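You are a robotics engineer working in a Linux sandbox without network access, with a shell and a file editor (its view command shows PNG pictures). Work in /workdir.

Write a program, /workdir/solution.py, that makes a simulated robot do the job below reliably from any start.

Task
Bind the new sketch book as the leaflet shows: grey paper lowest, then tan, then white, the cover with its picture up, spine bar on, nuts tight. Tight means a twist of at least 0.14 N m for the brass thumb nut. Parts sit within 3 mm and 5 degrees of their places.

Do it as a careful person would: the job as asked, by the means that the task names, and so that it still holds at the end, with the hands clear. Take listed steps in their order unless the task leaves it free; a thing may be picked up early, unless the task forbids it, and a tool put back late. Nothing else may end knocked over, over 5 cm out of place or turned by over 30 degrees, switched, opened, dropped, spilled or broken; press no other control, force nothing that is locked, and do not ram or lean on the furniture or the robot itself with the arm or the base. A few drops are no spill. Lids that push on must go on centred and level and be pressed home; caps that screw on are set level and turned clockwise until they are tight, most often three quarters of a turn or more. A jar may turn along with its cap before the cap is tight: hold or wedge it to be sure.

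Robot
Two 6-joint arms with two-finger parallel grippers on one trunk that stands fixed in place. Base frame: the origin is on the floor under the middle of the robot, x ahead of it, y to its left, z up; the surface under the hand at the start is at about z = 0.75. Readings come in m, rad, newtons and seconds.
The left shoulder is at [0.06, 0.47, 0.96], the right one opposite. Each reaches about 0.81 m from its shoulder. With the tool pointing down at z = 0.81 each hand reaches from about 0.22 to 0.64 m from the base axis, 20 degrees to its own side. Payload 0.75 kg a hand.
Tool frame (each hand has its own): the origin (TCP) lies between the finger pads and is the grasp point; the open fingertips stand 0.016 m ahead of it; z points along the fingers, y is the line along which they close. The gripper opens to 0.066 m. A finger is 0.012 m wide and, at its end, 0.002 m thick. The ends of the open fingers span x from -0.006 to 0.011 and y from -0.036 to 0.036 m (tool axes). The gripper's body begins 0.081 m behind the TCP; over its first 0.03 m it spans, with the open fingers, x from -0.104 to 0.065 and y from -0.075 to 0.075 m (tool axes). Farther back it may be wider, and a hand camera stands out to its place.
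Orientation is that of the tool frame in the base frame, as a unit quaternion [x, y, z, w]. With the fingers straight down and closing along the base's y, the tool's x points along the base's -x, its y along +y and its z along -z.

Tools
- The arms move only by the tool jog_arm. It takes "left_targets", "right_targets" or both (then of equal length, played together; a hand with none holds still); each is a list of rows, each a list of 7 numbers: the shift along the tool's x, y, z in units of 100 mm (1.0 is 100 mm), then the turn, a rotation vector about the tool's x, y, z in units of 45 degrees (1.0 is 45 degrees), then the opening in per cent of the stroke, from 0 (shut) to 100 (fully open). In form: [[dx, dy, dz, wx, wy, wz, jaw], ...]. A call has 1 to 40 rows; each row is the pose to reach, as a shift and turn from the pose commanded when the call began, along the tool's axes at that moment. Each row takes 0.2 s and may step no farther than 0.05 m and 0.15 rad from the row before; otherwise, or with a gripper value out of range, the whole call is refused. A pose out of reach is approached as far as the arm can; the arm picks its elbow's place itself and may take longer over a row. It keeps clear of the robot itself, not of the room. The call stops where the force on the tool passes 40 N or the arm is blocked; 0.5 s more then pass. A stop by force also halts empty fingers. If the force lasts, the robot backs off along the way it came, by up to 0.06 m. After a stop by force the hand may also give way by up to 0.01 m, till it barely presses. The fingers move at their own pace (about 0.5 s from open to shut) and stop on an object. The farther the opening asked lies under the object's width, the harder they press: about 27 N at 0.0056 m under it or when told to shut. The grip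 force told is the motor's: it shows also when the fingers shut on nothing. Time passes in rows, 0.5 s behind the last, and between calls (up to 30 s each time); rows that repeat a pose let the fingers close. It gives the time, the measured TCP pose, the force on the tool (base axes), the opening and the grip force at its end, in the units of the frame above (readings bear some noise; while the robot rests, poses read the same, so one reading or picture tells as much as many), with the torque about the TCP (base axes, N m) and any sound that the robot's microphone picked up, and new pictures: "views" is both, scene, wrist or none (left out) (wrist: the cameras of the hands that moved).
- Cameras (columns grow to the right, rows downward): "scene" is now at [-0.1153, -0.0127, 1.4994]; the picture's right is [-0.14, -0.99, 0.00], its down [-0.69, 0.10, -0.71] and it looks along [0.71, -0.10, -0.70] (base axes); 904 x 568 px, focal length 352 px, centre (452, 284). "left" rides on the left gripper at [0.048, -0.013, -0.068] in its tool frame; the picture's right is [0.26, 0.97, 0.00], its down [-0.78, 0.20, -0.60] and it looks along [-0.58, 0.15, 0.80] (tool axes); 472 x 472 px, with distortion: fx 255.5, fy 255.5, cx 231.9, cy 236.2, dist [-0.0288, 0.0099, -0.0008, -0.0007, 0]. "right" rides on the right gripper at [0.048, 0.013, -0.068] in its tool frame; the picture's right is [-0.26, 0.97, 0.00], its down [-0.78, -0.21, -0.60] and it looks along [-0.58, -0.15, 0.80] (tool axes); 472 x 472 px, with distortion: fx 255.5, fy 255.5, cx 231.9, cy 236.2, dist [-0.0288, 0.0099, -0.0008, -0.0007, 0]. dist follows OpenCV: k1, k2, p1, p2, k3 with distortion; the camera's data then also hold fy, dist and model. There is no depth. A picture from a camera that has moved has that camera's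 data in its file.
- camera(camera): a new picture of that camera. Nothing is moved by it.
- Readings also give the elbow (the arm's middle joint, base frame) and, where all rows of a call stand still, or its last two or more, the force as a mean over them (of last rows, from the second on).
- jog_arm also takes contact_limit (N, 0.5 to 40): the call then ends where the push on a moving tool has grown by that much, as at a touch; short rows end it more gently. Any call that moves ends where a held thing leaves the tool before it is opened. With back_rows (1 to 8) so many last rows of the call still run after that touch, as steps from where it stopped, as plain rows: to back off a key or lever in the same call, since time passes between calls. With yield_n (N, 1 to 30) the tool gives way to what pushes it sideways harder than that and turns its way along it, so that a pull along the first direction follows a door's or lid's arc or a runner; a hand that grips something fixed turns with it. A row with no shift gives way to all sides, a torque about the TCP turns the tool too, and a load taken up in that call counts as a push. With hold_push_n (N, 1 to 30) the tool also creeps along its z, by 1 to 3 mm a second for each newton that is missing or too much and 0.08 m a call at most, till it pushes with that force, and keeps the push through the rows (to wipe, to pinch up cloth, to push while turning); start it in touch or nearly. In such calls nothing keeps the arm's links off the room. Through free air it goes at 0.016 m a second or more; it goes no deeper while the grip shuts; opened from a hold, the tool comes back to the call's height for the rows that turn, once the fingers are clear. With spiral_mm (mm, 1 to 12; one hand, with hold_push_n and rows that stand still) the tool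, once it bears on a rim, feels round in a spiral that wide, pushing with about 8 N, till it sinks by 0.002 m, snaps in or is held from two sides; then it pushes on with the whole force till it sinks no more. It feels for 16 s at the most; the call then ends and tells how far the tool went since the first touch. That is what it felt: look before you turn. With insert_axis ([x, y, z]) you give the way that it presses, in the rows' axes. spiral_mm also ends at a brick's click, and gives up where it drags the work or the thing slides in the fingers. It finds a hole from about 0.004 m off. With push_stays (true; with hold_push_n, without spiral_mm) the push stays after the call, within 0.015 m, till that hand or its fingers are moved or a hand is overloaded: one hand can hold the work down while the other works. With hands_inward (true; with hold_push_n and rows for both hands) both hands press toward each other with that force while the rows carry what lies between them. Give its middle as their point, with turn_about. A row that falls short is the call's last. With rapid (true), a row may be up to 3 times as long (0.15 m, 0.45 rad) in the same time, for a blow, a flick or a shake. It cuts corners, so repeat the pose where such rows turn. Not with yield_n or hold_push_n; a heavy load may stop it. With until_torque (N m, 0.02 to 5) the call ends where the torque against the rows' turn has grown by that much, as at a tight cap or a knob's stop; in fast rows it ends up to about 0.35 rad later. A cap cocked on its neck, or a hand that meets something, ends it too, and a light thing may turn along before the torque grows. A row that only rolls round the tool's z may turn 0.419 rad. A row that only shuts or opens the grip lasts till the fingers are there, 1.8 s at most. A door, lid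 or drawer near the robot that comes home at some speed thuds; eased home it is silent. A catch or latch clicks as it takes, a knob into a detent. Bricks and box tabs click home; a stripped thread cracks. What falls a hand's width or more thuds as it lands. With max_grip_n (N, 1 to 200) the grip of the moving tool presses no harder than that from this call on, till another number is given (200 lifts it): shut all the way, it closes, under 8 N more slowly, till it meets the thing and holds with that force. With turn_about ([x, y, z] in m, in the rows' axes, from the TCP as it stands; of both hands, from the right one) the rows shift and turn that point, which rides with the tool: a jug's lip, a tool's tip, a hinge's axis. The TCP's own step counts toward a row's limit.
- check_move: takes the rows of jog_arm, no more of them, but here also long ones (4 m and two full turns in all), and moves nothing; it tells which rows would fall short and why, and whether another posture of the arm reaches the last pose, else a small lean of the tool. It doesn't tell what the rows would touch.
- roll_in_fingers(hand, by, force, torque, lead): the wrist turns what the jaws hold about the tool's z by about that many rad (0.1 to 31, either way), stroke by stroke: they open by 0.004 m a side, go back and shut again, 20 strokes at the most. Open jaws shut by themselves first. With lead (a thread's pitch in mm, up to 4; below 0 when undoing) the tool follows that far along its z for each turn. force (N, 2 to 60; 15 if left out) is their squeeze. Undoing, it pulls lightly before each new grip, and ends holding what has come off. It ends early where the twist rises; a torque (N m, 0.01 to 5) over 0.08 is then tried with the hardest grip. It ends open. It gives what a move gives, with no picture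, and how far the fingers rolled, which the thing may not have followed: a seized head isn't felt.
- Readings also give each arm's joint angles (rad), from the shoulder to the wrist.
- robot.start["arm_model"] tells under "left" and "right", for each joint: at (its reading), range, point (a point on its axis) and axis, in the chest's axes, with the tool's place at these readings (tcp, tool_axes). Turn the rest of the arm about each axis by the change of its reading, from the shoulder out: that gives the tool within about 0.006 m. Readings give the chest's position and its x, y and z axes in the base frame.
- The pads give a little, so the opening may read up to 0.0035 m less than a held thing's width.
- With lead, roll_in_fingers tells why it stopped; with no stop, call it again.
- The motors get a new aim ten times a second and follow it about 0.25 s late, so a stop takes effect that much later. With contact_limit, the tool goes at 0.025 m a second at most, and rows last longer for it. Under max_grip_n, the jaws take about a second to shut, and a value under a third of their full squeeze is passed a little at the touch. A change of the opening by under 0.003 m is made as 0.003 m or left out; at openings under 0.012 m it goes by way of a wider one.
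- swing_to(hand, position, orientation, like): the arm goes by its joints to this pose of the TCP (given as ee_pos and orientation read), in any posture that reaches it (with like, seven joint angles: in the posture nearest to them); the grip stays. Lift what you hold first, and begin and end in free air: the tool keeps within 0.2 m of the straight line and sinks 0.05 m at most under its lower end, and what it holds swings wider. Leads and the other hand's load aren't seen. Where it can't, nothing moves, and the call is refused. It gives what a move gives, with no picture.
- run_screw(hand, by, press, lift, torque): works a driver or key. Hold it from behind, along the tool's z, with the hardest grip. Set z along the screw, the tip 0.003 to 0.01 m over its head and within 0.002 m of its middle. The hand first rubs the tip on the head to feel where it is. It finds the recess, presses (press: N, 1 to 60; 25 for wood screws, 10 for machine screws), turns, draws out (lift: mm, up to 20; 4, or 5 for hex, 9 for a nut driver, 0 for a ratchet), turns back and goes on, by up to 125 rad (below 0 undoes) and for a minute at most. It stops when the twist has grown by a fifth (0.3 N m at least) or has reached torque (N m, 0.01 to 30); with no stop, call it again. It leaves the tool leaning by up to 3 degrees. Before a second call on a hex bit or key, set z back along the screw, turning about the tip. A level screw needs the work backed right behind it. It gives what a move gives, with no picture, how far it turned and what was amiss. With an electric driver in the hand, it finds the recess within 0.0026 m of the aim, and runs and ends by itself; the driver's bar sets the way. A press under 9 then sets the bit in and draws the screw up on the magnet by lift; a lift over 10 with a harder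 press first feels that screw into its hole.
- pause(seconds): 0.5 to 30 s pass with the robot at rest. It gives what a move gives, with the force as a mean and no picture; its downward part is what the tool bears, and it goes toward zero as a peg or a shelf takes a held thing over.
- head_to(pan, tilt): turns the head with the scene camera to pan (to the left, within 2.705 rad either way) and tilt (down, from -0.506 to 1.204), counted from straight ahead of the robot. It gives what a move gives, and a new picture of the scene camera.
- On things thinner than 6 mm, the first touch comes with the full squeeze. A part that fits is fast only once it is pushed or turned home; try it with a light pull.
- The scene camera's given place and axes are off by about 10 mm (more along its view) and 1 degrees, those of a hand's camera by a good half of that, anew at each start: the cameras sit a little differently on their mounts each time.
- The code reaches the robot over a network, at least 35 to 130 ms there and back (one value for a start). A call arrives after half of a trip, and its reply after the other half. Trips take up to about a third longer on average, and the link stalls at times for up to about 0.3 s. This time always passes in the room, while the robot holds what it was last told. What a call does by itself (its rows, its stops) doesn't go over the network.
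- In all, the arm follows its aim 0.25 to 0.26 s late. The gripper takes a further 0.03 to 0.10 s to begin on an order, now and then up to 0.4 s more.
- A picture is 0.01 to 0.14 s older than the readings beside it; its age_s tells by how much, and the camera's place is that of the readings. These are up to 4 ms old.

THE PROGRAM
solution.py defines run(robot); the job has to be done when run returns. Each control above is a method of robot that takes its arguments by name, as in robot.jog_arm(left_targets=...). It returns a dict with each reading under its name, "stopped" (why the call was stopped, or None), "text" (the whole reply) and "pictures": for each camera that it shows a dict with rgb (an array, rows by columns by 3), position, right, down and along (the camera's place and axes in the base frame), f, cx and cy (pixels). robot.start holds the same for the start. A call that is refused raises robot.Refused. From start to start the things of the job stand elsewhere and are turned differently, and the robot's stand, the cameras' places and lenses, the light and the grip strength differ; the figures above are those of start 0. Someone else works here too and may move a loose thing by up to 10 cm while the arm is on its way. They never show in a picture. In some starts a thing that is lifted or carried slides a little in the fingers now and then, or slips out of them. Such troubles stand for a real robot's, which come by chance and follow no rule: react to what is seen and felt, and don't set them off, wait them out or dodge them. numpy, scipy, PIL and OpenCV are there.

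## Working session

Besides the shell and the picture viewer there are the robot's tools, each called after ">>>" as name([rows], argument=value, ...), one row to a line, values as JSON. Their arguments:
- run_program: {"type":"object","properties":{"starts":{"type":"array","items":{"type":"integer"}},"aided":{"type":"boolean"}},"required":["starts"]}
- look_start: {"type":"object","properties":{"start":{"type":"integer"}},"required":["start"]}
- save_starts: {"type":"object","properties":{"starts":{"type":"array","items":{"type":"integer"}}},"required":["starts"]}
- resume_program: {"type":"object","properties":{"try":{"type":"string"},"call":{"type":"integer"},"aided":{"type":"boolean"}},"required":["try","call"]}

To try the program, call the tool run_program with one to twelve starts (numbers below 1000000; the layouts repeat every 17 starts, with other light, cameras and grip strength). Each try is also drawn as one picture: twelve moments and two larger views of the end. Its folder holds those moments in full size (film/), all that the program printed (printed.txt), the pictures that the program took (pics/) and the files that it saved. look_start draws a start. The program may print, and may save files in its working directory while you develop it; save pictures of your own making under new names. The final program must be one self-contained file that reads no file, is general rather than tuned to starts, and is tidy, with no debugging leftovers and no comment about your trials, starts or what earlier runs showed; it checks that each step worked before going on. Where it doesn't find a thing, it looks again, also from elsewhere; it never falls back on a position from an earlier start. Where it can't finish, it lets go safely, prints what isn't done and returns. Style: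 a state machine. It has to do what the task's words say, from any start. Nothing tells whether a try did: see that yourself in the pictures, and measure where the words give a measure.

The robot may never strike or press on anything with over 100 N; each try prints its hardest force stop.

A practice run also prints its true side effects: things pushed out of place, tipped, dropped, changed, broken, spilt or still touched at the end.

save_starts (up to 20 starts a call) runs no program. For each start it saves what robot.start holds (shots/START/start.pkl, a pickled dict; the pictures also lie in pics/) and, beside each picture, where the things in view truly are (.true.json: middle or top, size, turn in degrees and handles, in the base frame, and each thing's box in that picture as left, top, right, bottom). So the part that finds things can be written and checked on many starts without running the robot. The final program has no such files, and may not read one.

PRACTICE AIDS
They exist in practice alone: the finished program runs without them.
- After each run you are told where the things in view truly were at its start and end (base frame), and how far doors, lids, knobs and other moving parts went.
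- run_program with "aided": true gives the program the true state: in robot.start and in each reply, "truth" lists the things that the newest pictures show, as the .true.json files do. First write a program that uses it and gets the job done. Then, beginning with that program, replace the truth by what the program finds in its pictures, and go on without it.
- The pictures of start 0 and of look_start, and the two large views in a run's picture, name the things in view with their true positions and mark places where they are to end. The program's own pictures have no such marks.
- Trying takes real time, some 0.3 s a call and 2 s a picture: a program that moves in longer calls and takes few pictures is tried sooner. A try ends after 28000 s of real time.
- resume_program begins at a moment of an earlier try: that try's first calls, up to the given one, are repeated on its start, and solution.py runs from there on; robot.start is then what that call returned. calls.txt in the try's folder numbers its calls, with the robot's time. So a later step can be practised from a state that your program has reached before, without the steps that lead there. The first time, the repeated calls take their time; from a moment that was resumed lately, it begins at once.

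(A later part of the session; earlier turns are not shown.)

```bash
cd /workdir && wc -l src/*.py && sed -n 1,520p src/h_job.py
```

```text
   99 src/a_geo.py
  291 src/c_vision.py
  128 src/d_model.py
  386 src/e_hand.py
  177 src/f_search.py
  126 src/g_bench.py
  823 src/h_job.py
 2030 total
# ------------------------------------------------------------------ the job

TABLE_HEIGHT = 0.75
TRAVEL_X, TRAVEL_Z = 0.08, 0.11
HEAD_POSES = ((0.0, 0.9), (-0.15, 0.8), (0.15, 1.0))
WATCH = shifted(0.005, 0.085, 0.14) @ turned(Z, -90) @ turned(Y, -15) @ DOWN       # the left hand over the posts
SIDE_VIEW = shifted(-0.002, 0.155, 0.085) @ turned(Z, -90) @ turned(Y, -20) @ DOWN
LOOKOUTS = ((-0.13, 0.20, 0.22, 0), (0, 0.22, 0.22, 0), (-0.02, 0.11, 0.15, -40), (-0.08, 0.36, 0.22, 0),
            (-0.12, 0.06, 0.22, -60), (0.08, 0.32, 0.20, -20), (0.06, 0.10, 0.17, -70), (-0.05, 0.30, 0.25, 90))
CLEARINGS = ((-0.09, 0.24), (-0.08, 0.17), (-0.02, 0.255), (0.06, 0.24))
OVER_BOOK = shifted(z=0.11) @ turned(X, -40)      # a plate on its way to the posts
FINGERTIPS = shifted(-0.0043, 0, -0.016)      # the tool's pose from the middle of its fingertips
# A plate goes onto the posts tilted about x and y, which keeps the gripper off the board and the arm off the robot.
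THREAD_TILTS = ((-10, 0), (-11, 1), (-12, 2), (-14, 2))
LIFT = 0.265                      # takes a plate over its neighbours even if it has slid down in the fingers
NUT_OPENING, STROKE_OPENING, BAR_OPENING = 0.034, 0.030, 0.042
NUT_WIDTH, THREAD_PITCH, GRIP_Z, HOVER = 0.0198, 0.0008, 0.0588, 0.022
BOOK_PLAY = 0.0025                # how far the book may slide out of its jig before it is drawn back
STAY, PRESS = (0.5, 0.8), (1.15, 1.3)    # for Hand.lean_down
LONG_STROKE, HARD_STROKE = 5.4, 1.8      # rad
TIGHT_TWIST, FULL_TWIST = 0.17, 0.25     # readings, which include some 0.03 N m of the wrist's friction
MOST_STATES, MOST_TROUBLES, MOST_STROKES = 400, 25, 16


class Job(Bench):
    """The state machine. Each state is a method that returns the next one, or raises Trouble."""

    def __init__(self, robot):
        super().__init__()
        self.link = Link(robot)
        self.left, self.right = Hand(self.link, "left"), Hand(self.link, "right")
        self.surveyed = False
        self.held = None           # the tool's pose in the frame of what it holds
        self.loose = None          # the pose of the thing that is to be picked up
        self.strokes = Counter()   # post -> hard strokes made on its nut
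        self.troubles = 0

    @property
    def carrier(self):
        """The hand whose turn it is."""
        return self.right if self.part in PLATES else self.left

    @property
    def change(self):
        """From -1 to 1 and different after each trouble, so that no try is repeated exactly."""
        return math.sin(2 * self.troubles)

    @property
    def slid(self):
        """Whether a plate has slid so far in the fingers that the gripper's motor could meet those in the rack."""
        return self.part in PLATES and norm((self.held - self.part.hold)[:2, 3]) > 0.018

    def run(self):
        state = self.find_board
        for count in itertools.count():
            say('==', state.__name__); save_state(self, state.__name__)
            try:
                state = state()
            except Trouble as trouble:
                print(f"{state.__name__}: {trouble}")
                say('TROUBLE', trouble)
                self.troubles += 1
                state = self.recover
            if state is None or debug_stop(state):
                return
            if count > MOST_STATES or self.troubles > MOST_TROUBLES:
                state = self.give_up

    # ---- the left hand's ways

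    def travel(self, T, opening=0):
        """Takes the left hand to T. It turns and changes its opening where it is clear of the book and the leaflet."""
        hand = self.left
        up, over = (shifted(z=max(0, TRAVEL_Z - U[2, 3])) @ U for U in (hand.tool, T))
        start, end = (shifted(min(0, TRAVEL_X - U[0, 3])) @ U for U in (up, over))
        if norm(start - hand.tool) > 0.01:
            hand.withdraw(up, start, step=0.025)
        hand.opening = opening
        hand.swing(end)
        if norm(end - T) > 0:
            hand.move(over, T, step=0.025)

    def watch_from(self, T):
        """Takes the open left hand to T, unless it is there."""
        if norm(to_twist(inv(self.left.tool) @ T)) > 0.02:
            self.travel(T, STROKE)
            self.left.settle(T, 0.003)

    def lookouts(self):
        """Pictures of the board from one place after another."""
        for x, y, z, way in LOOKOUTS:
            self.travel(self.left.within_reach(shifted(x, y, z) @ turned(Z, way) @ DOWN), STROKE)
            yield self.bearings(self.left, 2000)

    def choose(self, options, width, but=None, onward=()):
        """The cheapest of (cost, pose) options where the left hand has room, also on its way there and on; or None."""
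        hand, obstacles = self.left, self.obstacles(but)
        for _, wanted in sorted(options, key=lambda option: option[0]):
            if hand.stretch(wanted) < REACH:
                T = self.off_ground(wanted, width)
                way = (T, T @ shifted(z=-0.035), shifted(z=0.035) @ T, *(shift @ T for shift in onward))
                if norm(T - wanted) < 0.006 and all(hand.fits(U, obstacles, width) for U in way):
                    return T
        return None

    def nudge(self, start, way, but=None):
        """Moves the left hand's shut fingertips from a point along a way, flat side first. False without room."""
        hand = self.left
        poses = (pose(start) @ turned(Z, hand.outwards(start) + turn) @ turned(Y, -pitch)
                 @ turned(Z, roll) @ DOWN @ FINGERTIPS
                 for pitch in range(0, 51, 5) for turn in range(-60, 61, 10) for roll in range(-160, 181, 20))
        options = ((lean(T @ DOWN) - 30 * abs(T[:2, 1] @ unit(way[:2])), T) for T in poses)
        T = self.choose(options, 0, but, [shifted(*s * way[:2]) for s in (0.3, 0.6, 1)])
        if T is None:
            return False
        self.travel(T @ shifted(z=-0.03))
        self.bearings(hand, 1000)
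        hand.move(T, step=0.01)
        hand.settle(T, 0.0015)
        hand.move(pose(way) @ T, step=0.004)
        hand.withdraw(hand.tool @ shifted(z=-0.03))
        return True

    # ---- states: getting to know the place

    def find_board(self):
        self.surveyed = False
        for hand, side in ((self.left, 1), (self.right, -1)):
            hand.start_afresh()
            hand.withdraw(shifted(z=max(0, 1.06 - hand.tool[2, 3])) @ hand.tool, step=0.035)
            hand.opening = STROKE
            hand.go([hand.solve(shifted(0.32, 0.58 * side, 1.06) @ DOWN)])
        pan, tilt = HEAD_POSES[self.troubles % len(HEAD_POSES)]
        self.link.call("head_to", pan=pan, tilt=tilt)
        view = self.link.view("scene")
        guess = shifted(0.475, 0, TABLE_HEIGHT - TABLE_Z)
        fit = find(view, BOARD + self.stack[-1:], placed(guess, SURROUNDINGS + self.stack[:-1]), guess,
                   spread([0.05, 0.07, 0.01], [1, 1, 4]), 8000, 3)
        if fit.share < 0.45:
            raise Trouble("the board with the jig isn't found")
        eye = view.pose[:3, 3]
        middle = eye + rot(np.cross(fit.place[:3, 2], Z)) @ (fit.place[:3, 3] - eye)
        for hand in (self.left, self.right):
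            hand.board = level(pose(middle, fit.place[:3, :3]), TABLE_HEIGHT - TABLE_Z)
            if not hand.learn_seat(hand.look(), [block((-2, 2), (-2, 2), (-0.1, TABLE_Z), TABLE.colour)]):
                raise Trouble(f"the {hand.side} camera doesn't see its fingers")
        return self.survey

    def survey(self):
        """Lets each hand learn its errors from several pictures of the board."""
        rounds = {self.right: (shifted(-0.14, -0.14, 0.28) @ turned(Y, -15),
                               shifted(-0.12, -0.12, 0.28) @ turned(Z, 50) @ turned(Y, -10),
                               shifted(-0.14, -0.27, 0.28)),
                  self.left: (shifted(-0.13, 0.20, 0.22), shifted(0, 0.22, 0.22),
                              shifted(-0.02, 0.11, 0.15) @ turned(Z, -40))}
        for hand, poses in rounds.items():
            seen = 0
            for T in poses:
                hand.move(hand.within_reach(T @ DOWN))
                self.bearings(hand, 4000)
                seen += not hand.lost
            if seen < 2:
                raise Trouble(f"the {hand.side} camera doesn't find the board")
        return self.study_rack if len(self.rack) == len(PLATES) else self.take_up

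    def study_rack(self):
        hand = self.right
        for x, y, z in ((-0.14, -0.27, 0.28), (-0.17, -0.29, 0.25), (-0.17, -0.24, 0.25)):
            hand.move(hand.within_reach(shifted(x, y, z) @ DOWN))
            rack = read_rack(self.bearings(hand, 4000), BOARD + SURROUNDINGS)
            if rack:
                self.rack = rack
                return self.take_up
        raise Trouble("the papers and the cover aren't told apart in the rack")

    def take_up(self):
        """Takes the work up with empty hands, by what is left to do."""
        self.surveyed = True
        if self.part is None:
            return self.check_posts
        return self.take_plate if self.part.name in self.rack else self.check_part

    # ---- states: the papers and the cover

    def grasp_plate(self, place, offset=np.eye(4)):
        hand, part = self.right, self.part
        hand.move(place @ part.hold @ offset, step=0.015)
        hand.settle(place @ part.hold @ offset, 0.002)
        hand.grip(0)
        say('width', hand.width, self.link.now['right_finger_force'], tw(inv(place @ part.hold @ offset) @ hand.tool))
        if not hand.holds(part.size[2]):
            raise Trouble(f"the {part.name} isn't between the fingers")
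        self.held = inv(place) @ hand.tool

    def take_plate(self):
        """Grasps the next plate in the rack and draws it out of its slot."""
        hand, part = self.right, self.part
        self.watch_from(WATCH)
        before = self.rack[part.name] @ part.hold @ shifted(z=-0.05)
        above = hand.solve(shifted(z=0.10) @ before, WRIST_UP)
        if above is None:
            raise Trouble(f"the {part.name} is out of reach")
        hand.opening = 0.030
        hand.go([above])
        hand.move(before)
        hand.settle(before, 0.003)
        view = self.bearings(hand, 2000, landmarks=self.rack_solids())
        for play, samples in ((RACK_PLAY, 600), (spread([0.015, 0.003, 0.004], [2, 2, 2]), 5000)):
            fit = find(view, [part.solid], self.scenery(but=part), self.rack[part.name], play, samples)
            if fit.share > 0.6:
                break
        say('in rack', tw(inv(self.rack[part.name]) @ fit.place), round(fit.share, 2))
        if fit.share < (0.7 if hand.lost else 0.4):
            raise Trouble(f"the {part.name} isn't seen in the rack")
        self.grasp_plate(fit.place)
        self.loose = fit.place
        hand.move(shifted(z=0.04) @ self.loose @ part.hold, step=0.01)
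        return self.lift_plate

    def lift_plate(self):
        hand, part = self.right, self.part
        hand.move(shifted(z=LIFT) @ self.loose @ part.hold, step=0.025)
        if not hand.holds(part.size[2]):
            raise Trouble(f"the {part.name} has left the fingers")
        del self.rack[part.name]
        return self.carry_plate

    def retake_plate(self):
        """Takes a plate again that hangs on the tip of a post, with its near edge in the air."""
        hand, offset = self.right, shifted(z=0.015 - self.part.grip[0]) @ turned(X, 4)
        before = self.loose @ self.part.hold @ offset @ shifted(z=-0.045)
        hand.opening = 0.015
        hand.move(shifted(z=0.05) @ before, before)
        hand.settle(before, 0.0015)
        self.grasp_plate(self.loose, offset)
        return self.thread_part

    def regrip_plate(self):
        """Stands a plate that has slid on the board beside the book, and takes it again at the right place."""
        hand, standing = self.right, shifted(-0.01, 0, -RACK_Z) @ self.part.in_rack(-0.14)
        above = shifted(z=0.065) @ standing
        hand.move(OVER_BOOK @ self.held, above @ self.held, shifted(z=0.02) @ standing @ self.held, step=0.02)
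        self.watch_part(wide=True)
        hand.lower(shifted(z=-0.001) @ standing @ self.held, 0.002)
        hand.grip(0.012)
        self.grasp_plate(standing)
        hand.move(above @ self.held, OVER_BOOK @ self.held, step=0.02)
        return self.bring_plate

    def watch_part(self, wide=False):
        """The pose of the held plate or bar as the left hand's camera sees it. It may have slid in the fingers."""
        hand, part = self.carrier, self.part
        if not hand.holds(part.size[1 if part is BAR else 2]):
            raise Trouble(f"the {part.name} has left the fingers")
        guess, fingers = hand.tool @ inv(self.held), placed(hand.tool, Finger.pair(hand.width))
        view = self.bearings(self.left, 600 * (hand is self.left), fingers + [part.solid.at(guess)])
        guess, fingers = hand.tool @ inv(self.held), placed(hand.tool, Finger.pair(hand.width))
        search = functools.partial(find, view, [part.solid], self.scenery(but=part) + fingers)
        fit = Fit(guess) if wide else search(guess, spread(0.002, 1))
        for slide, turn, samples in ((0.012, 8, 12000), (0.03, 12, 30000)):
            if fit.share < 0.6:
                rough = search(guess, adjoint(self.held) @ spread([slide, 0.003, slide], [2.5, turn, 2.5]), samples)
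                hole_by_hole = [search(rough.place @ shifted(x), spread(0.003, 1.5)) for x in POST_X]
                fit = max(fit, rough, *hole_by_hole, key=lambda fit: fit.share * fit.count)
                say('in hand', tw(inv(guess) @ fit.place), round(fit.share, 2), ((inv(fit.place) @ hand.tool)[:3, 3] * 1000).round(1))
        if fit.share < 0.5:
            raise Trouble(f"the {part.name} isn't seen in the hand")
        self.held = inv(fit.place) @ hand.tool
        return fit.place

    def carry_plate(self):
        self.right.move(shifted(-0.01, -0.12, LIFT) @ turned(X, -70) @ self.held, OVER_BOOK @ self.held, step=0.025)
        return self.bring_plate

    def bring_plate(self):
        """Measures the book and the plate over it, and brings the holes near the posts."""
        plate = [self.part.solid.at(OVER_BOOK)]
        self.find_book(self.bearings(self.left, 600, plate, trust_book=False), plate)
        self.watch_part(wide=True)
        if self.slid:
            return self.regrip_plate
        self.right.move(self.book @ shifted(0, 0.05, 0.085) @ turned(X, -15) @ self.held, step=0.015)
        return self.thread_part

    def thread_tilt(self):
        """The least tilt with which the arm can take the held part down the posts and then draw back."""
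        if self.part is BAR:
            return np.eye(4)
        for about_x, about_y in THREAD_TILTS:
            tilt = turned(Y, about_y) @ turned(X, about_x)
            lowest = self.on_post(0, TIP_Z - 0.011) @ tilt @ self.held
            if self.right.allowed([lowest, shifted(-0.045) @ lowest]):
                break
        say('tilt', about_x, about_y)
        return tilt

    def thread_part(self):
        """Steers the three holes onto the posts. Where the part stays on their tips, it tries a little to the side."""
        hand, aside, stalls = self.carrier, np.zeros(3), 0
        tilt, aim = self.thread_tilt(), 0.005
        for _ in range(40):
            holes = (apply(inv(self.book) @ self.watch_part(), np.outer(POST_X, X))
                     - [[x, POST_Y, TIP_Z] for x in POST_X])
            high = holes[:, 2].max()
            say('holes', (holes * 1000).round(1).tolist(), 'aim', round(aim * 1000, 1), 'aside', (aside * 1000).round(1), self.link.now[hand.side + '_wrist_force'])
            if high < -0.005:
                return self.release_bar if self.part is BAR else self.release_plate
            if self.slid:
                raise Trouble(f"the {self.part.name} has slid in the fingers, or the board has moved")
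            if aim < -0.003 and high > -0.002:
                stalls += 1
                aside = rot(Z * 2.4 * stalls) @ X * 0.0008 * math.sqrt(stalls // 2)
            miss = norm((holes - aside)[:, :2], axis=1).max()
            if miss < 0.0015 or high < -0.002:
                aim = max(high - 0.005, -0.008)
            else:
                aim = 0.004 if miss > 0.003 else min(max(high, 0.001), 0.003)
            hand.move(self.on_post(0, TIP_Z + aim) @ pose(aside) @ tilt @ self.held, step=0.01)
        raise Trouble(f"the {self.part.name} doesn't go onto the posts")

    def release_plate(self):
        """Opens as far as the lower finger stays off the stack, and draws the fingers out sideways.

        The cover lies so high that it would tip off a post that way, so the fingers leave it over its free end.
        """
        hand = self.right
        over = (hand.tool @ shifted(z=0.016))[:2, 3] + np.array(COVER.size[:2]) / 2
        hand.grip(np.clip(2 * (hand.tool[2, 3] - self.stack_z - 0.5 * over[0]), 0.018, STROKE), rows=4)
        self.held = None
        out = (shifted(y=-over[1] - 0.025) if self.part is COVER else shifted(x=-over[0] - 0.018)) @ hand.tool
        hand.move(out, step=0.008)
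        hand.withdraw(shifted(-0.01, 0, 0.05) @ out, shifted(-0.01, 0, 0.22) @ out @ turned(Z, -45), step=0.035)
        return self.check_part

    def wipe_plate(self):
        """Wipes a plate that has swivelled onto the jig's rim back into its place."""
        here, there = (apply(T, [0, -0.08, self.part.size[2]]) for T in (self.loose, self.on_post(0, self.stack_z)))
        self.nudge(here, np.array([np.clip(3 * (there[0] - here[0]), -0.006, 0.006), -0.004, -0.007]))
        raise Trouble(f"the {self.part.name} had to be wiped into its place")

    def check_part(self):
        """Looks whether the part lies flat in its place."""
        part = self.part
        for T in (WATCH, SIDE_VIEW, shifted(-0.03, 0, 0.04) @ WATCH):
            self.watch_from(T)
            lying = [part.solid.at(self.on_post(0, self.stack_z))]
            view = self.bearings(self.left, 600 * (part is BAR), lying, trust_book=False)
            self.find_posts(view, lying)
            seat = self.on_post(0, self.stack_z)
            fit = find(view, [part.solid], self.scenery(), seat, spread([0.001, 0.002, 0.004], [2, 2, 1]))
            miss = inv(seat) @ fit.place
            say('seated', tw(miss), round(fit.share, 2))
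            if part in PLATES and not shows_colour(view, self.scenery() + lying, part.colour, self.stack[-1].colour):
                continue
            if (fit.share > 0.6 and norm(miss[:2, 3]) < 0.003 and abs(miss[2, 3]) < 0.0025
                    and lean(miss) < 1.3 + (part is BAR)):
                break
            if fit.share > 0.7 and part in PLATES and miss[2, 3] > 0.001:
                self.loose = fit.place
                return self.retake_plate if (miss @ part.hold)[2, 3] > 0.014 else self.wipe_plate
        else:
            if part is BAR:
                return self.find_bar
            raise Trouble(f"the {part.name} doesn't lie in its place")
        fit = find(view, [part.solid], self.scenery(), seat, spread([0.0007, 0.0007, 0], [0, 0, 0.7]), 0)
        if part is COVER and not shows_picture(view, fit.place):
            print("The cover's picture isn't up.")
            return self.give_up
        self.stack.append(part.solid.at(inv(self.book) @ fit.place))
        return self.take_plate if self.part in PLATES else self.find_bar if self.part else self.find_nuts

    # ---- states: the spine bar

    def find_bar(self):
        self.right.go([np.r_[0.2, self.right.angles[1:]]])
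        for view in self.lookouts():
            self.spots, self.loose = self.loose_nuts(view), spot_bar(view, self.scenery())
            if self.loose is not None:
                return self.take_bar
        raise Trouble("the spine bar isn't found")

    def take_bar(self):
        hand, options = self.left, []
        for end, pitch in itertools.product((0, 180), range(-35, 30, 5)):
            hold = turned(Y, pitch) @ DOWN @ shifted(-0.004, 0, -0.014)
            if hand.stretch(self.on_post(0, TIP_Z + 0.02) @ hold) < REACH:
                bar = self.loose @ turned(Z, end)
                options.append((abs(pitch + 10 + 10 * self.change) + abs(heading(bar)), bar @ hold))
        grasp = self.choose(options, BAR_OPENING)
        if grasp is None:
            raise Trouble("the hand has no room to take the spine bar")
        bar = self.loose @ turned(Z, 180 * ((inv(self.loose) @ grasp)[0, 0] > 0))
        hold = inv(bar) @ grasp
        self.travel(grasp @ shifted(z=-0.035), BAR_OPENING)
        for back in (0.012, 0):
            view = self.bearings(hand, 1500, [BAR.solid.at(bar)])
            fit = find(view, [BAR.solid], self.scenery(), bar, spread([0.002, 0.002, 0.001], 1))
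            say('bar', tw(bar), tw(fit.place), round(fit.share, 2))
            if fit.share < 0.4:
                raise Trouble("the spine bar isn't where it was seen")
            bar = fit.place
            hand.move(bar @ hold @ shifted(z=-back), step=0.015)
        hand.settle(bar @ hold, 0.0015)
        hand.grip(0)
        say('width', hand.width)
        if not hand.holds(BAR.size[1]):
            raise Trouble("the spine bar isn't between the fingers")
        self.held = inv(bar) @ hand.tool
        return self.carry_bar

    def carry_bar(self):
        self.travel(self.on_post(0, TIP_Z + 0.015) @ self.held)
        self.watch_part(wide=True)
        return self.thread_part

    def release_bar(self):
        hand = self.left
        hand.move(self.on_post(0, self.stack_z + 0.004) @ self.held, step=0.005)
        hand.grip(BAR_OPENING)
        self.held = None
        hand.withdraw(hand.tool @ shifted(z=-0.05))
        return self.check_part

    # ---- states: fetching a nut

    def find_nuts(self):
        self.spots = []
        for count, view in enumerate(self.lookouts()):
            self.spots += [p for p in self.loose_nuts(view) if all(norm(p - q) > 0.02 for q in self.spots)]
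            if len(self.spots) >= len(self.free_posts) and count >= self.troubles % 4:
                break
        say('spots', np.round(self.spots, 3).tolist())
        if not self.spots:
            raise Trouble("no loose nut is found")
        self.spots.sort(key=lambda p: self.left.stretch(pose(p) @ DOWN))
        self.spots.insert(0, self.spots.pop(self.troubles % len(self.spots)))
        return self.study_nut

    def nut_views(self, spot, turn_wanted, earlier):
        """Poses for a close picture of a nut, cheapest where it is in plain sight from a new side."""
        for turn, height, pitch in itertools.product(range(-120, 121, 15), (0.05, 0.07, 0.09), range(0, -41, -10)):
            T = (pose(spot) @ turned(Z, self.left.outwards(spot) + turn) @ turned(Y, pitch) @ DOWN
                 @ shifted(0.035, 0, -height))
            eye = (T @ self.left.mount)[:3, 3]
            if self.left.stretch(T) < REACH and all(norm(np.cross(unit(eye - spot), unit(other - spot))) > 0.3
                                                    for other in earlier):
                yield abs(turn - turn_wanted) + 1000 * height + 0.5 * abs(pitch) + 800 * self.hidden(spot, eye), T

    def study_nut(self):
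        """Looks at the first loose nut from two sides to see how it lies."""
        hand, sights = self.left, []
        for side in (-1, 1):
            spot, earlier = self.spots[0], [view.pose[:3, 3] for view, _ in sights]
            T = self.choose(self.nut_views(spot, 55 * side + 30 * self.change, earlier), STROKE, spot)
            if T is None:
                raise Trouble("the hand has no room to look at a nut")
            self.travel(T, STROKE)
            view = self.bearings(hand, 1500)
            self.spots[0] = min(self.loose_nuts(view), key=lambda p: norm(p - spot), default=spot + 1)
            if norm(self.spots[0] - spot) > 0.025:
                raise Trouble("a nut isn't where it was seen")
            sights.append((view, self.spots[0]))
        self.loose = resting_nut(sights, self.scenery())
        if self.loose is None:
            raise Trouble("it isn't plain how a nut lies")
        return self.take_nut

    def over_nut(self, nut, tips):
        """The left tool's pose round a nut with its tips at a height, leaning as far as the arm's reach needs."""
        head = apply(nut, [0, 0, 0.002])
        for pitch in range(30):
            T = (pose(head) @ turned(Z, self.left.outwards(head)) @ turned(Y, -pitch) @ DOWN
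                 @ shifted(z=head[2] - tips - 0.016 - 0.0001 * pitch))
            if self.left.stretch(T) < REACH:
                break
        return T

    def nut_grasps(self, slants):
        """Grasps of the nut, cheapest where it needs the least turning before it can go on the farthest free post."""
        wanted = -lean(self.over_nut(self.on_post(max(self.free_posts), ON_TIP_Z + HOVER), ON_TIP_Z + HOVER) @ DOWN)
        tilt, head = lean(self.loose), apply(self.loose, [0, 0, 0.002])
        outwards, top = self.left.outwards(head), math.atan2(self.loose[1, 2], self.loose[0, 2]) / DEG
        ways = ([(top, tilt), (top + 180, -tilt)] if 10 < tilt < 170
                else [(outwards + turn, tilt) for turn in range(-170, 171, 10)])
        for (way, tilt), pitch, slant in itertools.product(ways, range(-40, 39, 2), slants):
            cost = 0.03 * abs((way - outwards - 60 * self.change + 180) % 360 - 180) + 10 * abs(slant)
            if abs(tilt) < 10:
                cost += abs(pitch - wanted) + 10 * (pitch > wanted + 0.5)
            else:
                cost += (2 * max(0, abs(pitch - tilt) - 39) + 0.1 * max(abs(pitch), abs(pitch - tilt))
                         + 3 * (pitch < -20))
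            yield cost, (pose(head) @ turned(Z, way) @ turned(Y, pitch) @ turned(X, slant) @ DOWN
                         @ shifted(-0.003, 0, -0.012))

    def sight_nut(self):
        """Corrects the loose nut's pose by a picture. Returns whether it shows there."""
        view = self.bearings(self.left, 1000)
        fit = find_nut(view, self.scenery(), self.loose, samples=300)
        say('nut', tw(inv(self.loose) @ fit.place), round(fit.share, 2), shows_brass(view, fit.place))
        seen = fit.share > (0.3 if shows_brass(view, fit.place) else 0.45)
        if seen:
            self.loose = fit.place
        return seen

    def take_nut(self):
        """Grasps the nut. With little room the fingers take it aslant, and it is set down in the open first."""
        hand = self.left
        for opening, slants in ((NUT_OPENING, [0]), (NUT_WIDTH + 0.008, range(-24, 25, 8))):
            grasp = self.choose(self.nut_grasps(slants), opening, self.loose[:3, 3])
            if grasp is not None:
                break
        else:
            return self.rake_nut
        self.travel(grasp @ shifted(z=-0.03), opening)
        hold = inv(self.loose) @ grasp
        for back in (0.008, 0):
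            if not self.sight_nut() and self.hidden(self.loose[:3, 3], hand.camera[:3, 3]) < 0.3:
                raise Trouble("the nut isn't where it was seen")
            hand.move(self.loose @ hold @ shifted(z=-back), step=0.012)
        hand.settle(self.loose @ hold, 0.0013, 5)
```

```bash
cd /workdir && sed -n 520,830p src/h_job.py; cat src/g_bench.py
```

```text
        hand.settle(self.loose @ hold, 0.0013, 5)
        hand.grip(0)
        say('width', hand.width)
        if not hand.holds(NUT_WIDTH):
            raise Trouble("the nut isn't between the fingers")
        self.sight_nut()
        self.held = inv(self.loose) @ hand.tool
        say('in hand', tw(inv(hold) @ self.held), (inv(self.held)[:3, 3] * 1000).round(1), 'pitch', round(lean(hand.tool @ DOWN)))
        del self.spots[0]
        return self.carry_nut if lean(self.loose) < 10 and abs(hold[2, 1]) < 0.1 else self.right_nut

    def rake_nut(self):
        """Rakes a nut out of a corner where it can't be grasped, with the shut fingertips behind it."""
        middle = self.loose[:3, 3]
        ring = np.array([rot(Z * degrees * DEG) @ X for degrees in range(0, 360, 10)])

        def blocked(way):
            swept = np.vstack([middle + s * way + r * ring
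                               for s, r in ((0.25, 0.009), (0.5, 0.011), (0.75, 0.015), (1, 0.02))])
            return np.mean(ground(self.obstacles(middle), swept[:, :2]) > middle[2])

        ways = sorted(0.06 * ring, key=lambda way: 2 * blocked(way) + self.left.stretch(pose(middle + way) @ DOWN))
        if any(self.nudge(middle - 0.35 * way - 0.002 * Z, way, middle) for way in ways[:6]):
            raise Trouble("a nut had to be raked out of a corner")
        raise Trouble("the hand has no room to take a nut")

    def right_nut(self):
        """Sets the nut down in the open, as nearly upright as the wrist can turn it."""
        hand, options = self.left, []
        for (x, y), turn, pitch in itertools.product(CLEARINGS, range(-150, 151, 30), range(-40, 39, 2)):
            spot = np.array([x, y, 0])
            T = pose(spot) @ turned(Z, hand.outwards(spot) + turn) @ turned(Y, pitch) @ DOWN @ shifted(z=-0.012)
            nut = T @ inv(self.held)
            lowest = min(solid.at(nut).lowest() for solid in NUT)
            crowded = any(norm(p[:2] - spot[:2]) < 0.06 for p in self.spots)
            cost = lean(nut) + 0.03 * abs(turn) + 2 * CLEARINGS.index((x, y)) + 100 * crowded
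            options.append((cost, shifted(z=max(0.0005 - lowest, 0.005)) @ T))
        T = self.choose(options, NUT_OPENING)
        if T is None:
            raise Trouble("the hand has no room to set a nut down")
        self.travel(shifted(z=0.025) @ T)
        self.bearings(hand, 1000, placed(hand.tool @ inv(self.held), NUT))
        if not hand.holds(NUT_WIDTH):
            raise Trouble("the nut has left the fingers")
        hand.move(shifted(z=0.005) @ T, step=0.01)
        hand.settle(T, 0.0015, 5)
        self.spots.insert(0, (hand.tool @ inv(self.held))[:3, 3])
        say('set down', tw(hand.tool @ inv(self.held)), 'lean', lean(hand.tool @ inv(self.held)))
        hand.grip(NUT_OPENING)
        self.held = None
        hand.withdraw(hand.tool @ shifted(z=-0.03), step=0.012)
        return self.study_nut

    def carry_nut(self):
        """Brings the nut near the farthest free post that it can reach, to where the camera sees all the posts."""
        hand = self.left
        hold = turned(Z, -heading(self.held @ DOWN)) @ self.held
        for x, turn in itertools.product(sorted(self.free_posts, reverse=True), (0, 150)):
            above = self.on_post(x, ON_TIP_Z + HOVER)
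            outwards = hand.outwards(above[:3, 3])
            way = turned(Z, outwards + turn - heading(self.book))
            T = above @ way @ hold
            if hand.stretch(T) < REACH + 0.004 and hand.solve(T) is not None:
                self.post, self.held = x, way @ hold
                self.travel(pose(rot(Z * outwards * DEG) @ [-0.025, 0, 0.025]) @ T)
                return self.seat_nut
        return self.right_nut

    def watch_held_nut(self):
        """A picture and the held nut's pose in it. It may have slid in the fingers."""
        hand = self.left
        if not hand.holds(NUT_WIDTH):
            raise Trouble("the nut has left the fingers")
        view = self.bearings(hand, 400, placed(hand.tool @ inv(self.held), NUT))
        guess = hand.tool @ inv(self.held)
        fit = find(view, NUT, self.scenery(), guess, spread([0.0015, 0.0015, 0.001], 0), 300, 3)
        say('   slid', tw(inv(guess) @ fit.place), round(fit.share, 2))
        if fit.share < 0.55:
            sigma = adjoint(self.held) @ spread([0.003, 0.0005, 0.003], [2, 12, 0])
            wide = find(view, NUT, self.scenery(), guess, sigma, 3000, 3)
            say('   slid wide', tw(inv(guess) @ wide.place), round(wide.share, 2))
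            fit = wide if wide.share > fit.share + 0.15 else fit
        if fit.share < 0.3:
            raise Trouble("the nut isn't seen in the fingers")
        self.held = inv(fit.place) @ hand.tool
        return view, fit.place

    def steer_nut(self, height, follow=False):
        """Moves the held nut to a height over its seat on the post's tip. Returns its miss and the line of sight."""
        self.left.move(self.on_post(self.post, ON_TIP_Z + height) @ self.held, step=0.008)
        view, nut = self.watch_held_nut()
        if follow:
            self.follow_book(view, placed(nut, NUT))
        miss, sight = (nut - self.on_post(self.post, ON_TIP_Z))[:3, 3], unit((nut - view.pose)[:3, 3])
        say('nut-post', (miss * 1000).round(1), 'aim', height * 1000, self.link.now['left_wrist_force'], 'across %.1f along %.1f' % (norm(np.cross(miss, sight)) * 1000, miss @ sight * 1000))
        return miss, sight

    def press_nut(self, within):
        """Presses the nut onto its post. A picture tells its miss best across the line of sight."""
        for press in range(3):
            miss, sight = self.steer_nut(-0.002, follow=press > 0)
            if math.hypot(norm(np.cross(miss, sight)), miss @ sight / 2) < within + 0.0001 * press:
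                return True
            if norm(miss[:2]) > (0.004 if miss[2] < 0.003 else 0.0015):
                break
        return False

    def nut_has_caught(self):
        """Lifts the nut a little. If the book comes along, the nut is on its thread, and both are set down again."""
        hand, pressed, tip = self.left, self.left.tool, shifted(self.post, POST_Y, ON_TIP_Z)
        hand.settle(shifted(z=0.008) @ pressed, 0.002)
        nut = hand.tool @ inv(self.held)
        fit = find(hand.look(), self.surface(), BOARD + SURROUNDINGS + placed(nut, NUT),
                   shifted(z=0.004) @ self.book, adjoint(tip) @ spread([0.0015, 0.0015, 0.004], 1.5), 3000)
        rise, gap = (fit.place @ tip)[2, 3] - ON_TIP_Z, norm((nut - fit.place @ tip)[:3, 3])
        say('pull', tw(inv(self.book @ tip) @ fit.place @ tip), round(fit.share, 2), 'rise %.1f gap %.1f hand %.1f' % (rise * 1000, gap * 1000, (hand.tool - pressed)[2, 3] * 1000))
        caught = fit.share > 0.4 and rise > 0.003 and gap < 0.004
        if caught:
            hand.lower(pressed, 0.001)
        return caught

    def seat_nut(self):
        """Steers the nut over the tip of its post and presses it on."""
        view, nut = self.watch_held_nut()
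        self.find_posts(view, placed(nut, NUT))
        self.left.move(self.on_post(self.post, ON_TIP_Z + HOVER) @ self.held, step=0.015)
        leeways = [0.0016, 0.0018, 0.002, 0.002]
        for _ in range(12):
            miss, _ = self.steer_nut(0.008)
            if norm(miss[:2]) > (0.004 if miss[2] < 0.003 else 0.0015):
                continue
            if self.press_nut(leeways.pop(0)) or self.nut_has_caught():
                self.heights[self.post], self.held = ON_TIP_Z, None
                self.leave_nut()
                return self.turn_nut
            if not leeways:
                break
        raise Trouble("the nut doesn't go onto its post")

    # ---- states: screwing a nut down

    def leave_nut(self):
        self.left.grip(STROKE_OPENING, 2)
        self.left.withdraw(self.left.tool @ shifted(z=self.left.tool[2, 3] - 0.086), step=0.012)

    def watch_screwed_nut(self):
        """Measures where the book lies. Returns the pose of the nut on its post."""
        height = self.heights[self.post]
        nut = placed(self.on_post(self.post, height), NUT)
        view = self.bearings(self.left, 400, nut, trust_book=False)
        self.find_book(view, nut, play=0)
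        seen = nut_on_post(view, self.scenery(), self.on_post(self.post, height), 0.0015, 0.3)
        if seen is None:
            raise Trouble("the nut isn't seen on its post")
        sight = seen[:3, 3] - view.pose[:3, 3]
        say('nut on post', ((seen[:3, 3] + sight * (height - seen[2, 3]) / sight[2]) * 1000).round(1), 0)
        return pose(sight * (height - seen[2, 3]) / sight[2]) @ seen

    def grip_nut(self, roll, squeeze, inside):
        """Turns the open hand back to a roll and takes the nut again, so far inside the pads.

        Until it is surely on the thread, the nut is pressed onto its post.
        """
        hand, height = self.left, self.heights[self.post]
        fresh = height > ON_TIP_Z - THREAD_PITCH
        T = self.over_nut(self.on_post(self.post, height), 0.070)
        if lean(inv(T) @ hand.tool) > 2 or norm((T - hand.tool)[:3, 3]) > 0.01:
            hand.swing(T)
        hand.roll(roll - hand.angles[5])
        T = self.over_nut(self.watch_screwed_nut(), max(GRIP_Z, height - 0.003))
        hand.lower(shifted(y=0.0007) @ T @ turned(Z, heading(inv(T) @ hand.tool)) @ shifted(-inside),
                   0.0011 if fresh else 0.0015)
        report(self, 'low')
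        hand.opening = NUT_WIDTH - squeeze
        hand.lean_down(*STAY, rows=2)
        if not hand.holds(NUT_WIDTH, 0.002):
            raise Trouble("the nut on the post isn't between the fingers")
        if fresh:
            hand.lean_down(*PRESS)
        elif self.book[1, 3] < -BOOK_PLAY:
            hand.move(shifted(y=-self.book[1, 3]) @ hand.tool, step=0.005)
            hand.lean_down(*STAY)
            self.book[1, 3] = 0
        report(self, 'shut')

    def turn_nut(self):
        """One long stroke with a light grip. The last one ends short of where the nut bears on the bar."""
        hand = self.left
        left_over = (self.heights[self.post] - SEATED_Z) / THREAD_PITCH * 2 * math.pi
        if left_over < HARD_STROKE / 3:
            return self.tighten_nut
        stroke = min(LONG_STROKE, left_over)
        self.grip_nut(-stroke / 2, 0.003, 0.001)
        start = hand.angles[5]  # dev
        hand.roll(stroke, 0.3)
        self.heights[self.post] -= stroke / (2 * math.pi) * THREAD_PITCH
        report(self, 'turned %.2f firm 0 height %.1f' % (hand.angles[5] - start, self.heights[self.post] * 1000))
        self.leave_nut()
        return self.turn_nut

    def tighten_nut(self):
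        """Turns the nut on in small steps with the hardest grip, until the twist is full or the stroke is over.

        A hand that leans also works against the post, which adds to the reading.
        """
        hand, twists = self.left, [0]
        self.grip_nut(-HARD_STROKE / 2, 0.0073, 0.003)
        self.strokes[self.post] += 1
        excess = 0.002 * lean(hand.tool @ DOWN)
        full, tight = FULL_TWIST + 2 * excess, max(TIGHT_TWIST, 0.22 - 0.01 * self.strokes[self.post]) + excess
        while (hand.holds(NUT_WIDTH, 0.002) and twists[-1] < full and hand.angles[5] < HARD_STROKE / 2
               and len(twists) < 30):
            hand.roll(np.clip((full + 0.03 - twists[-1]) / 2, 0.04, 0.1))
            twists.append(hand.twist)
        report(self, 'turned %.2f firm %d height %.1f' % (hand.angles[5] + 0.9, max(twists) > tight, self.heights[self.post] * 1000))
        say('   twists', np.round(twists, 2).tolist())
        self.leave_nut()
        self.firm[self.post] += int(max(twists) > tight)
        return self.check_posts

    def check_posts(self):
        """Looks from the side which posts bear a nut and how far down it is, and picks what to do next.

        Once all nuts are on, each is tightened again, since its neighbours may have relieved it.
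        """
        hand, self.post = self.left, None
        self.travel(self.book @ shifted(y=0.008 * self.change) @ SIDE_VIEW, STROKE)
        view = self.bearings(hand, 1500)
        self.find_book(view)
        reckoned, self.heights = self.heights, {}
        for x in POST_X:
            nut = nut_on_post(view, self.scenery(), self.on_post(x, (SEATED_Z + ON_TIP_Z) / 2), 0.0007, 0.45)
            if nut is not None and nut[2, 3] > reckoned.get(x, 0) + 0.0009 + 0.0001 * self.strokes[x]:
                self.heights[x], self.firm[x] = nut[2, 3], 0
            elif nut is not None or self.firm[x]:
                self.heights[x] = reckoned[x]
        say('on posts', self.heights, dict(self.firm), dict(self.strokes))
        due = [x for x in self.heights if self.firm[x] < (1 if self.free_posts else 2)]
        if not due and not self.free_posts and self.book[1, 3] < -BOOK_PLAY and self.firm[0] < 4:
            due = [0]
        if not due:
            return self.find_nuts if self.free_posts else self.finish
        self.post = min(due, key=lambda x: (self.firm[x], -x))
        if self.strokes[self.post] >= MOST_STROKES:
            return self.give_up
        self.travel(self.over_nut(self.on_post(self.post, self.heights[self.post]), 0.070), STROKE_OPENING)
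        return self.turn_nut

    # ---- states: the end, and mishaps

    def finish(self):
        self.travel(shifted(-0.1, 0.25, 0.25) @ DOWN, STROKE)
        print("The sketch book is bound.")

    def recover(self):
        """Goes on after a trouble, by what the hand holds and whether the hands still know where the board is."""
        if not self.surveyed:
            return self.find_board
        hand, part = self.carrier, self.part
        hand.doubt_board(0.002)
        if self.held is not None and hand.holds(part.size[1 if part is BAR else 2] if part else NUT_WIDTH):
            if part is None and norm((hand.tool @ inv(self.held)
                                      - self.on_post(self.post or 0, ON_TIP_Z))[:3, 3]) > 0.004:
                return self.right_nut
            if part and part.name in self.rack:
                return self.lift_plate
            if part:
                hand.withdraw(shifted(z=0.05) @ hand.tool, step=0.01)
                if part is BAR:
                    return self.carry_bar
                hand.move(OVER_BOOK @ self.held, step=0.015)
                return self.bring_plate
        if self.held is not None or (hand.opening < STROKE and hand.tool[2, 3] < 0.2):
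            self.let_go(hand)
        return self.find_board if max(self.left.lost, self.right.lost) > 2 else self.take_up

    def let_go(self, hand):
        """Opens the hand where it is and draws it back."""
        self.held = None
        hand.grip(max(hand.opening, min(STROKE, hand.width + 0.012)))
        hand.withdraw(hand.tool @ shifted(z=-0.05), step=0.015)

    def give_up(self):
        """Lowers what is held onto what lies under it, lets go and tells what isn't done."""
        hand = self.carrier
        try:
            if self.held is not None:
                solids = placed(hand.tool @ inv(self.held), [self.part.solid] if self.part else NUT)
                points = np.vstack([solid.outline(-Z)[0] for solid in solids]
                                   + [apply(hand.tool, hand_skin(hand.width))])
                gap = (points[:, 2] - np.maximum(ground(self.scenery(), points[:, :2]), TABLE_Z)).min()
                hand.move(shifted(z=min(0, 0.001 - gap)) @ hand.tool, step=0.01)
            if self.surveyed:
                self.let_go(hand)
                hand.withdraw(shifted(z=0.08) @ hand.tool)
        except Trouble as trouble:
            print(f"give_up: {trouble}")
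        missing = [f"the {part.name} isn't on" for part in PARTS[len(self.stack) - 1:]]
        print("Not done: "
              + ", ".join(missing + [f"{sum(not self.firm[x] for x in POST_X)} of the nuts aren't tight."]))


def run(robot):
    Job(robot).run()
# ------------------------------------------------------------------ the work

SEATED_Z, ON_TIP_Z = 0.0596, 0.0643    # of a nut's middle: about to bear on the bar, and just set on its post


class Bench:
    """What is known of the work: where things are, and how far the book has got."""

    def __init__(self):
        self.book = np.eye(4)      # the back cover's pose
        self.rack = {part.name: part.in_rack(y) for part, y in zip(PLATES, SLOTS_Y)}    # the plates that stand there
        self.stack = [BACK_COVER]  # the book's parts so far, lowest first, in the book's frame
        self.spots = []            # where loose nuts were last seen
        self.heights = {}          # posts that bear a nut: x -> the nut's height
        self.firm = Counter()      # post -> strokes in which its nut has taken the full twist
        self.post = None           # the post that is being worked on

    @property
    def part(self):
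        """The flat part that comes next; None when all are on."""
        return (*PARTS, None)[len(self.stack) - 1]

    @property
    def stack_z(self):
        return BACK_Z + sum(part.size[2] for part in PARTS[:len(self.stack) - 1])

    @property
    def free_posts(self):
        return [x for x in POST_X if x not in self.heights]

    def on_post(self, x, height):
        return self.book @ shifted(x, POST_Y, height)

    # ---- solids in the book's frame

    def tips(self):
        return posts(max(self.stack_z, TIP_Z - 0.012), TIP_Z - 0.0005, self.free_posts)

    def picture(self):
        """The cover's picture, once the cover lies on the book."""
        return [PICTURE.at(cover.place @ inv(COVER.solid.place)) for cover in self.stack[len(PLATES):len(PLATES) + 1]]

    def nuts(self):
        """The nuts on the posts that aren't being worked on."""
        return [solid.at(shifted(x, POST_Y, z)) for x, z in self.heights.items() if x != self.post for solid in NUT]

    def surface(self):
        """What shows of the book from above and can't swivel on the posts unseen."""
        return self.stack[-1:] + self.tips() + (self.picture() if self.part else self.nuts())

    # ---- solids in the board's frame

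    def rack_solids(self, but=None):
        return [part.solid.at(self.rack[part.name]) for part in PLATES if part.name in self.rack and part is not but]

    def movable(self, but=None):
        book = self.stack + self.picture() + posts(BACK_Z, TIP_Z - 0.001) + self.nuts()
        return placed(self.book, book) + self.rack_solids(but)

    def scenery(self, but=None):
        return BOARD + SURROUNDINGS + self.movable(but)

    def obstacles(self, but=None):
        """The scenery with the loose nuts, but for the one at a place."""
        others = [p for p in self.spots if but is None or norm(p[:2] - but[:2]) > 0.015]
        return self.scenery() + [Solid(pose(p), (0.022, 0.022, 0.022), BRASS, True) for p in others]

    def off_ground(self, T, width, gap=0.002):
        """The tool's pose T, raised as far as the fingertips need to stay off what is under them."""
        tips = apply(T, np.vstack([finger.corners[:2] for w in (width, min(width, 0.02)) for finger in Finger.pair(w)]))
        return shifted(z=max(0, (ground(self.scenery(), tips[:, :2]) + gap - tips[:, 2]).max())) @ T

    def hidden(self, spot, eye):
        """The share of a nut at a spot that the scenery hides from an eye."""
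        rays = spot + 0.009 * np.array([X, -X, Y, -Y]) - 0.002 * Z - eye
        return np.mean(cast(placed(pose(-eye), self.scenery()), rays, Z)[0] < 1)

    # ---- measuring; `extra` are further solids in the picture

    def bearings(self, hand, samples=600, extra=(), landmarks=(), trust_book=True):
        """A picture from a hand, which also corrects the hand's idea of where it is."""
        view, book = hand.look(), placed(self.book, self.surface()) if trust_book else []
        hand.learn_place(view, BOARD + book + list(landmarks), SURROUNDINGS + self.movable() + list(extra), samples)
        say('   not placed') if hand.lost else None
        return view

    def loose_nuts(self, view):
        """Where a picture shows nuts that aren't on the posts."""
        return [p for p in spot_nuts(view, self.scenery())
                if all(norm(p[:2] - self.on_post(x, 0)[:2, 3]) > (0.011 if x in self.heights else 0.005)
                       for x in POST_X)]

    def fit_book(self, view, model, others, searches, play, spacing):
        """The best fit of some of the book's solids in ever wider searches. But for play, it slides along y only."""
        others, fits = BOARD + SURROUNDINGS + self.rack_solids() + others, []
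        for doubt, samples in searches:
            sigma = adjoint(shifted(0, POST_Y)) @ spread([0.001 * play, doubt, 0], [0, 0, 0.5 * play])
            fits.append(find(view, model, others, self.book, sigma, samples, spacing))
            if fits[-1].share > 0.6:
                break
        return max(fits, key=lambda fit: fit.merit)

    def find_book(self, view, extra=(), play=1.0):
        """Measures the book's pose by its top and its posts."""
        others = placed(self.book, self.stack[:-1]) + list(extra)
        fit = self.fit_book(view, self.surface(), others, ((0.002, 600), (0.015, 3000)), play, 5)
        if fit.share > 0.3:
            self.book = fit.place
        say('book', tw(self.book), round(fit.share, 2))

    def follow_book(self, view, extra):
        """Corrects the book's pose where a hand may have dragged it a little."""
        fit = self.fit_book(view, self.surface(), placed(self.book, self.stack[:-1]) + extra, ((0.0015, 300),), 0, 4)
        say('follow', tw(inv(self.book) @ fit.place), round(fit.share, 2), fit.count)
        if fit.share > 0.65:
            self.book = fit.place

    def find_posts(self, view, extra=()):
        """Measures the book's pose by the tips of its posts."""
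        others = placed(self.book, self.stack) + list(extra)
        fit = self.fit_book(view, self.tips(), others, ((0.001, 300), (0.005, 2000)), 0.75, 3)
        if fit.share > 0.4:
            self.book = fit.place
        say('posts', tw(self.book), round(fit.share, 2))
```

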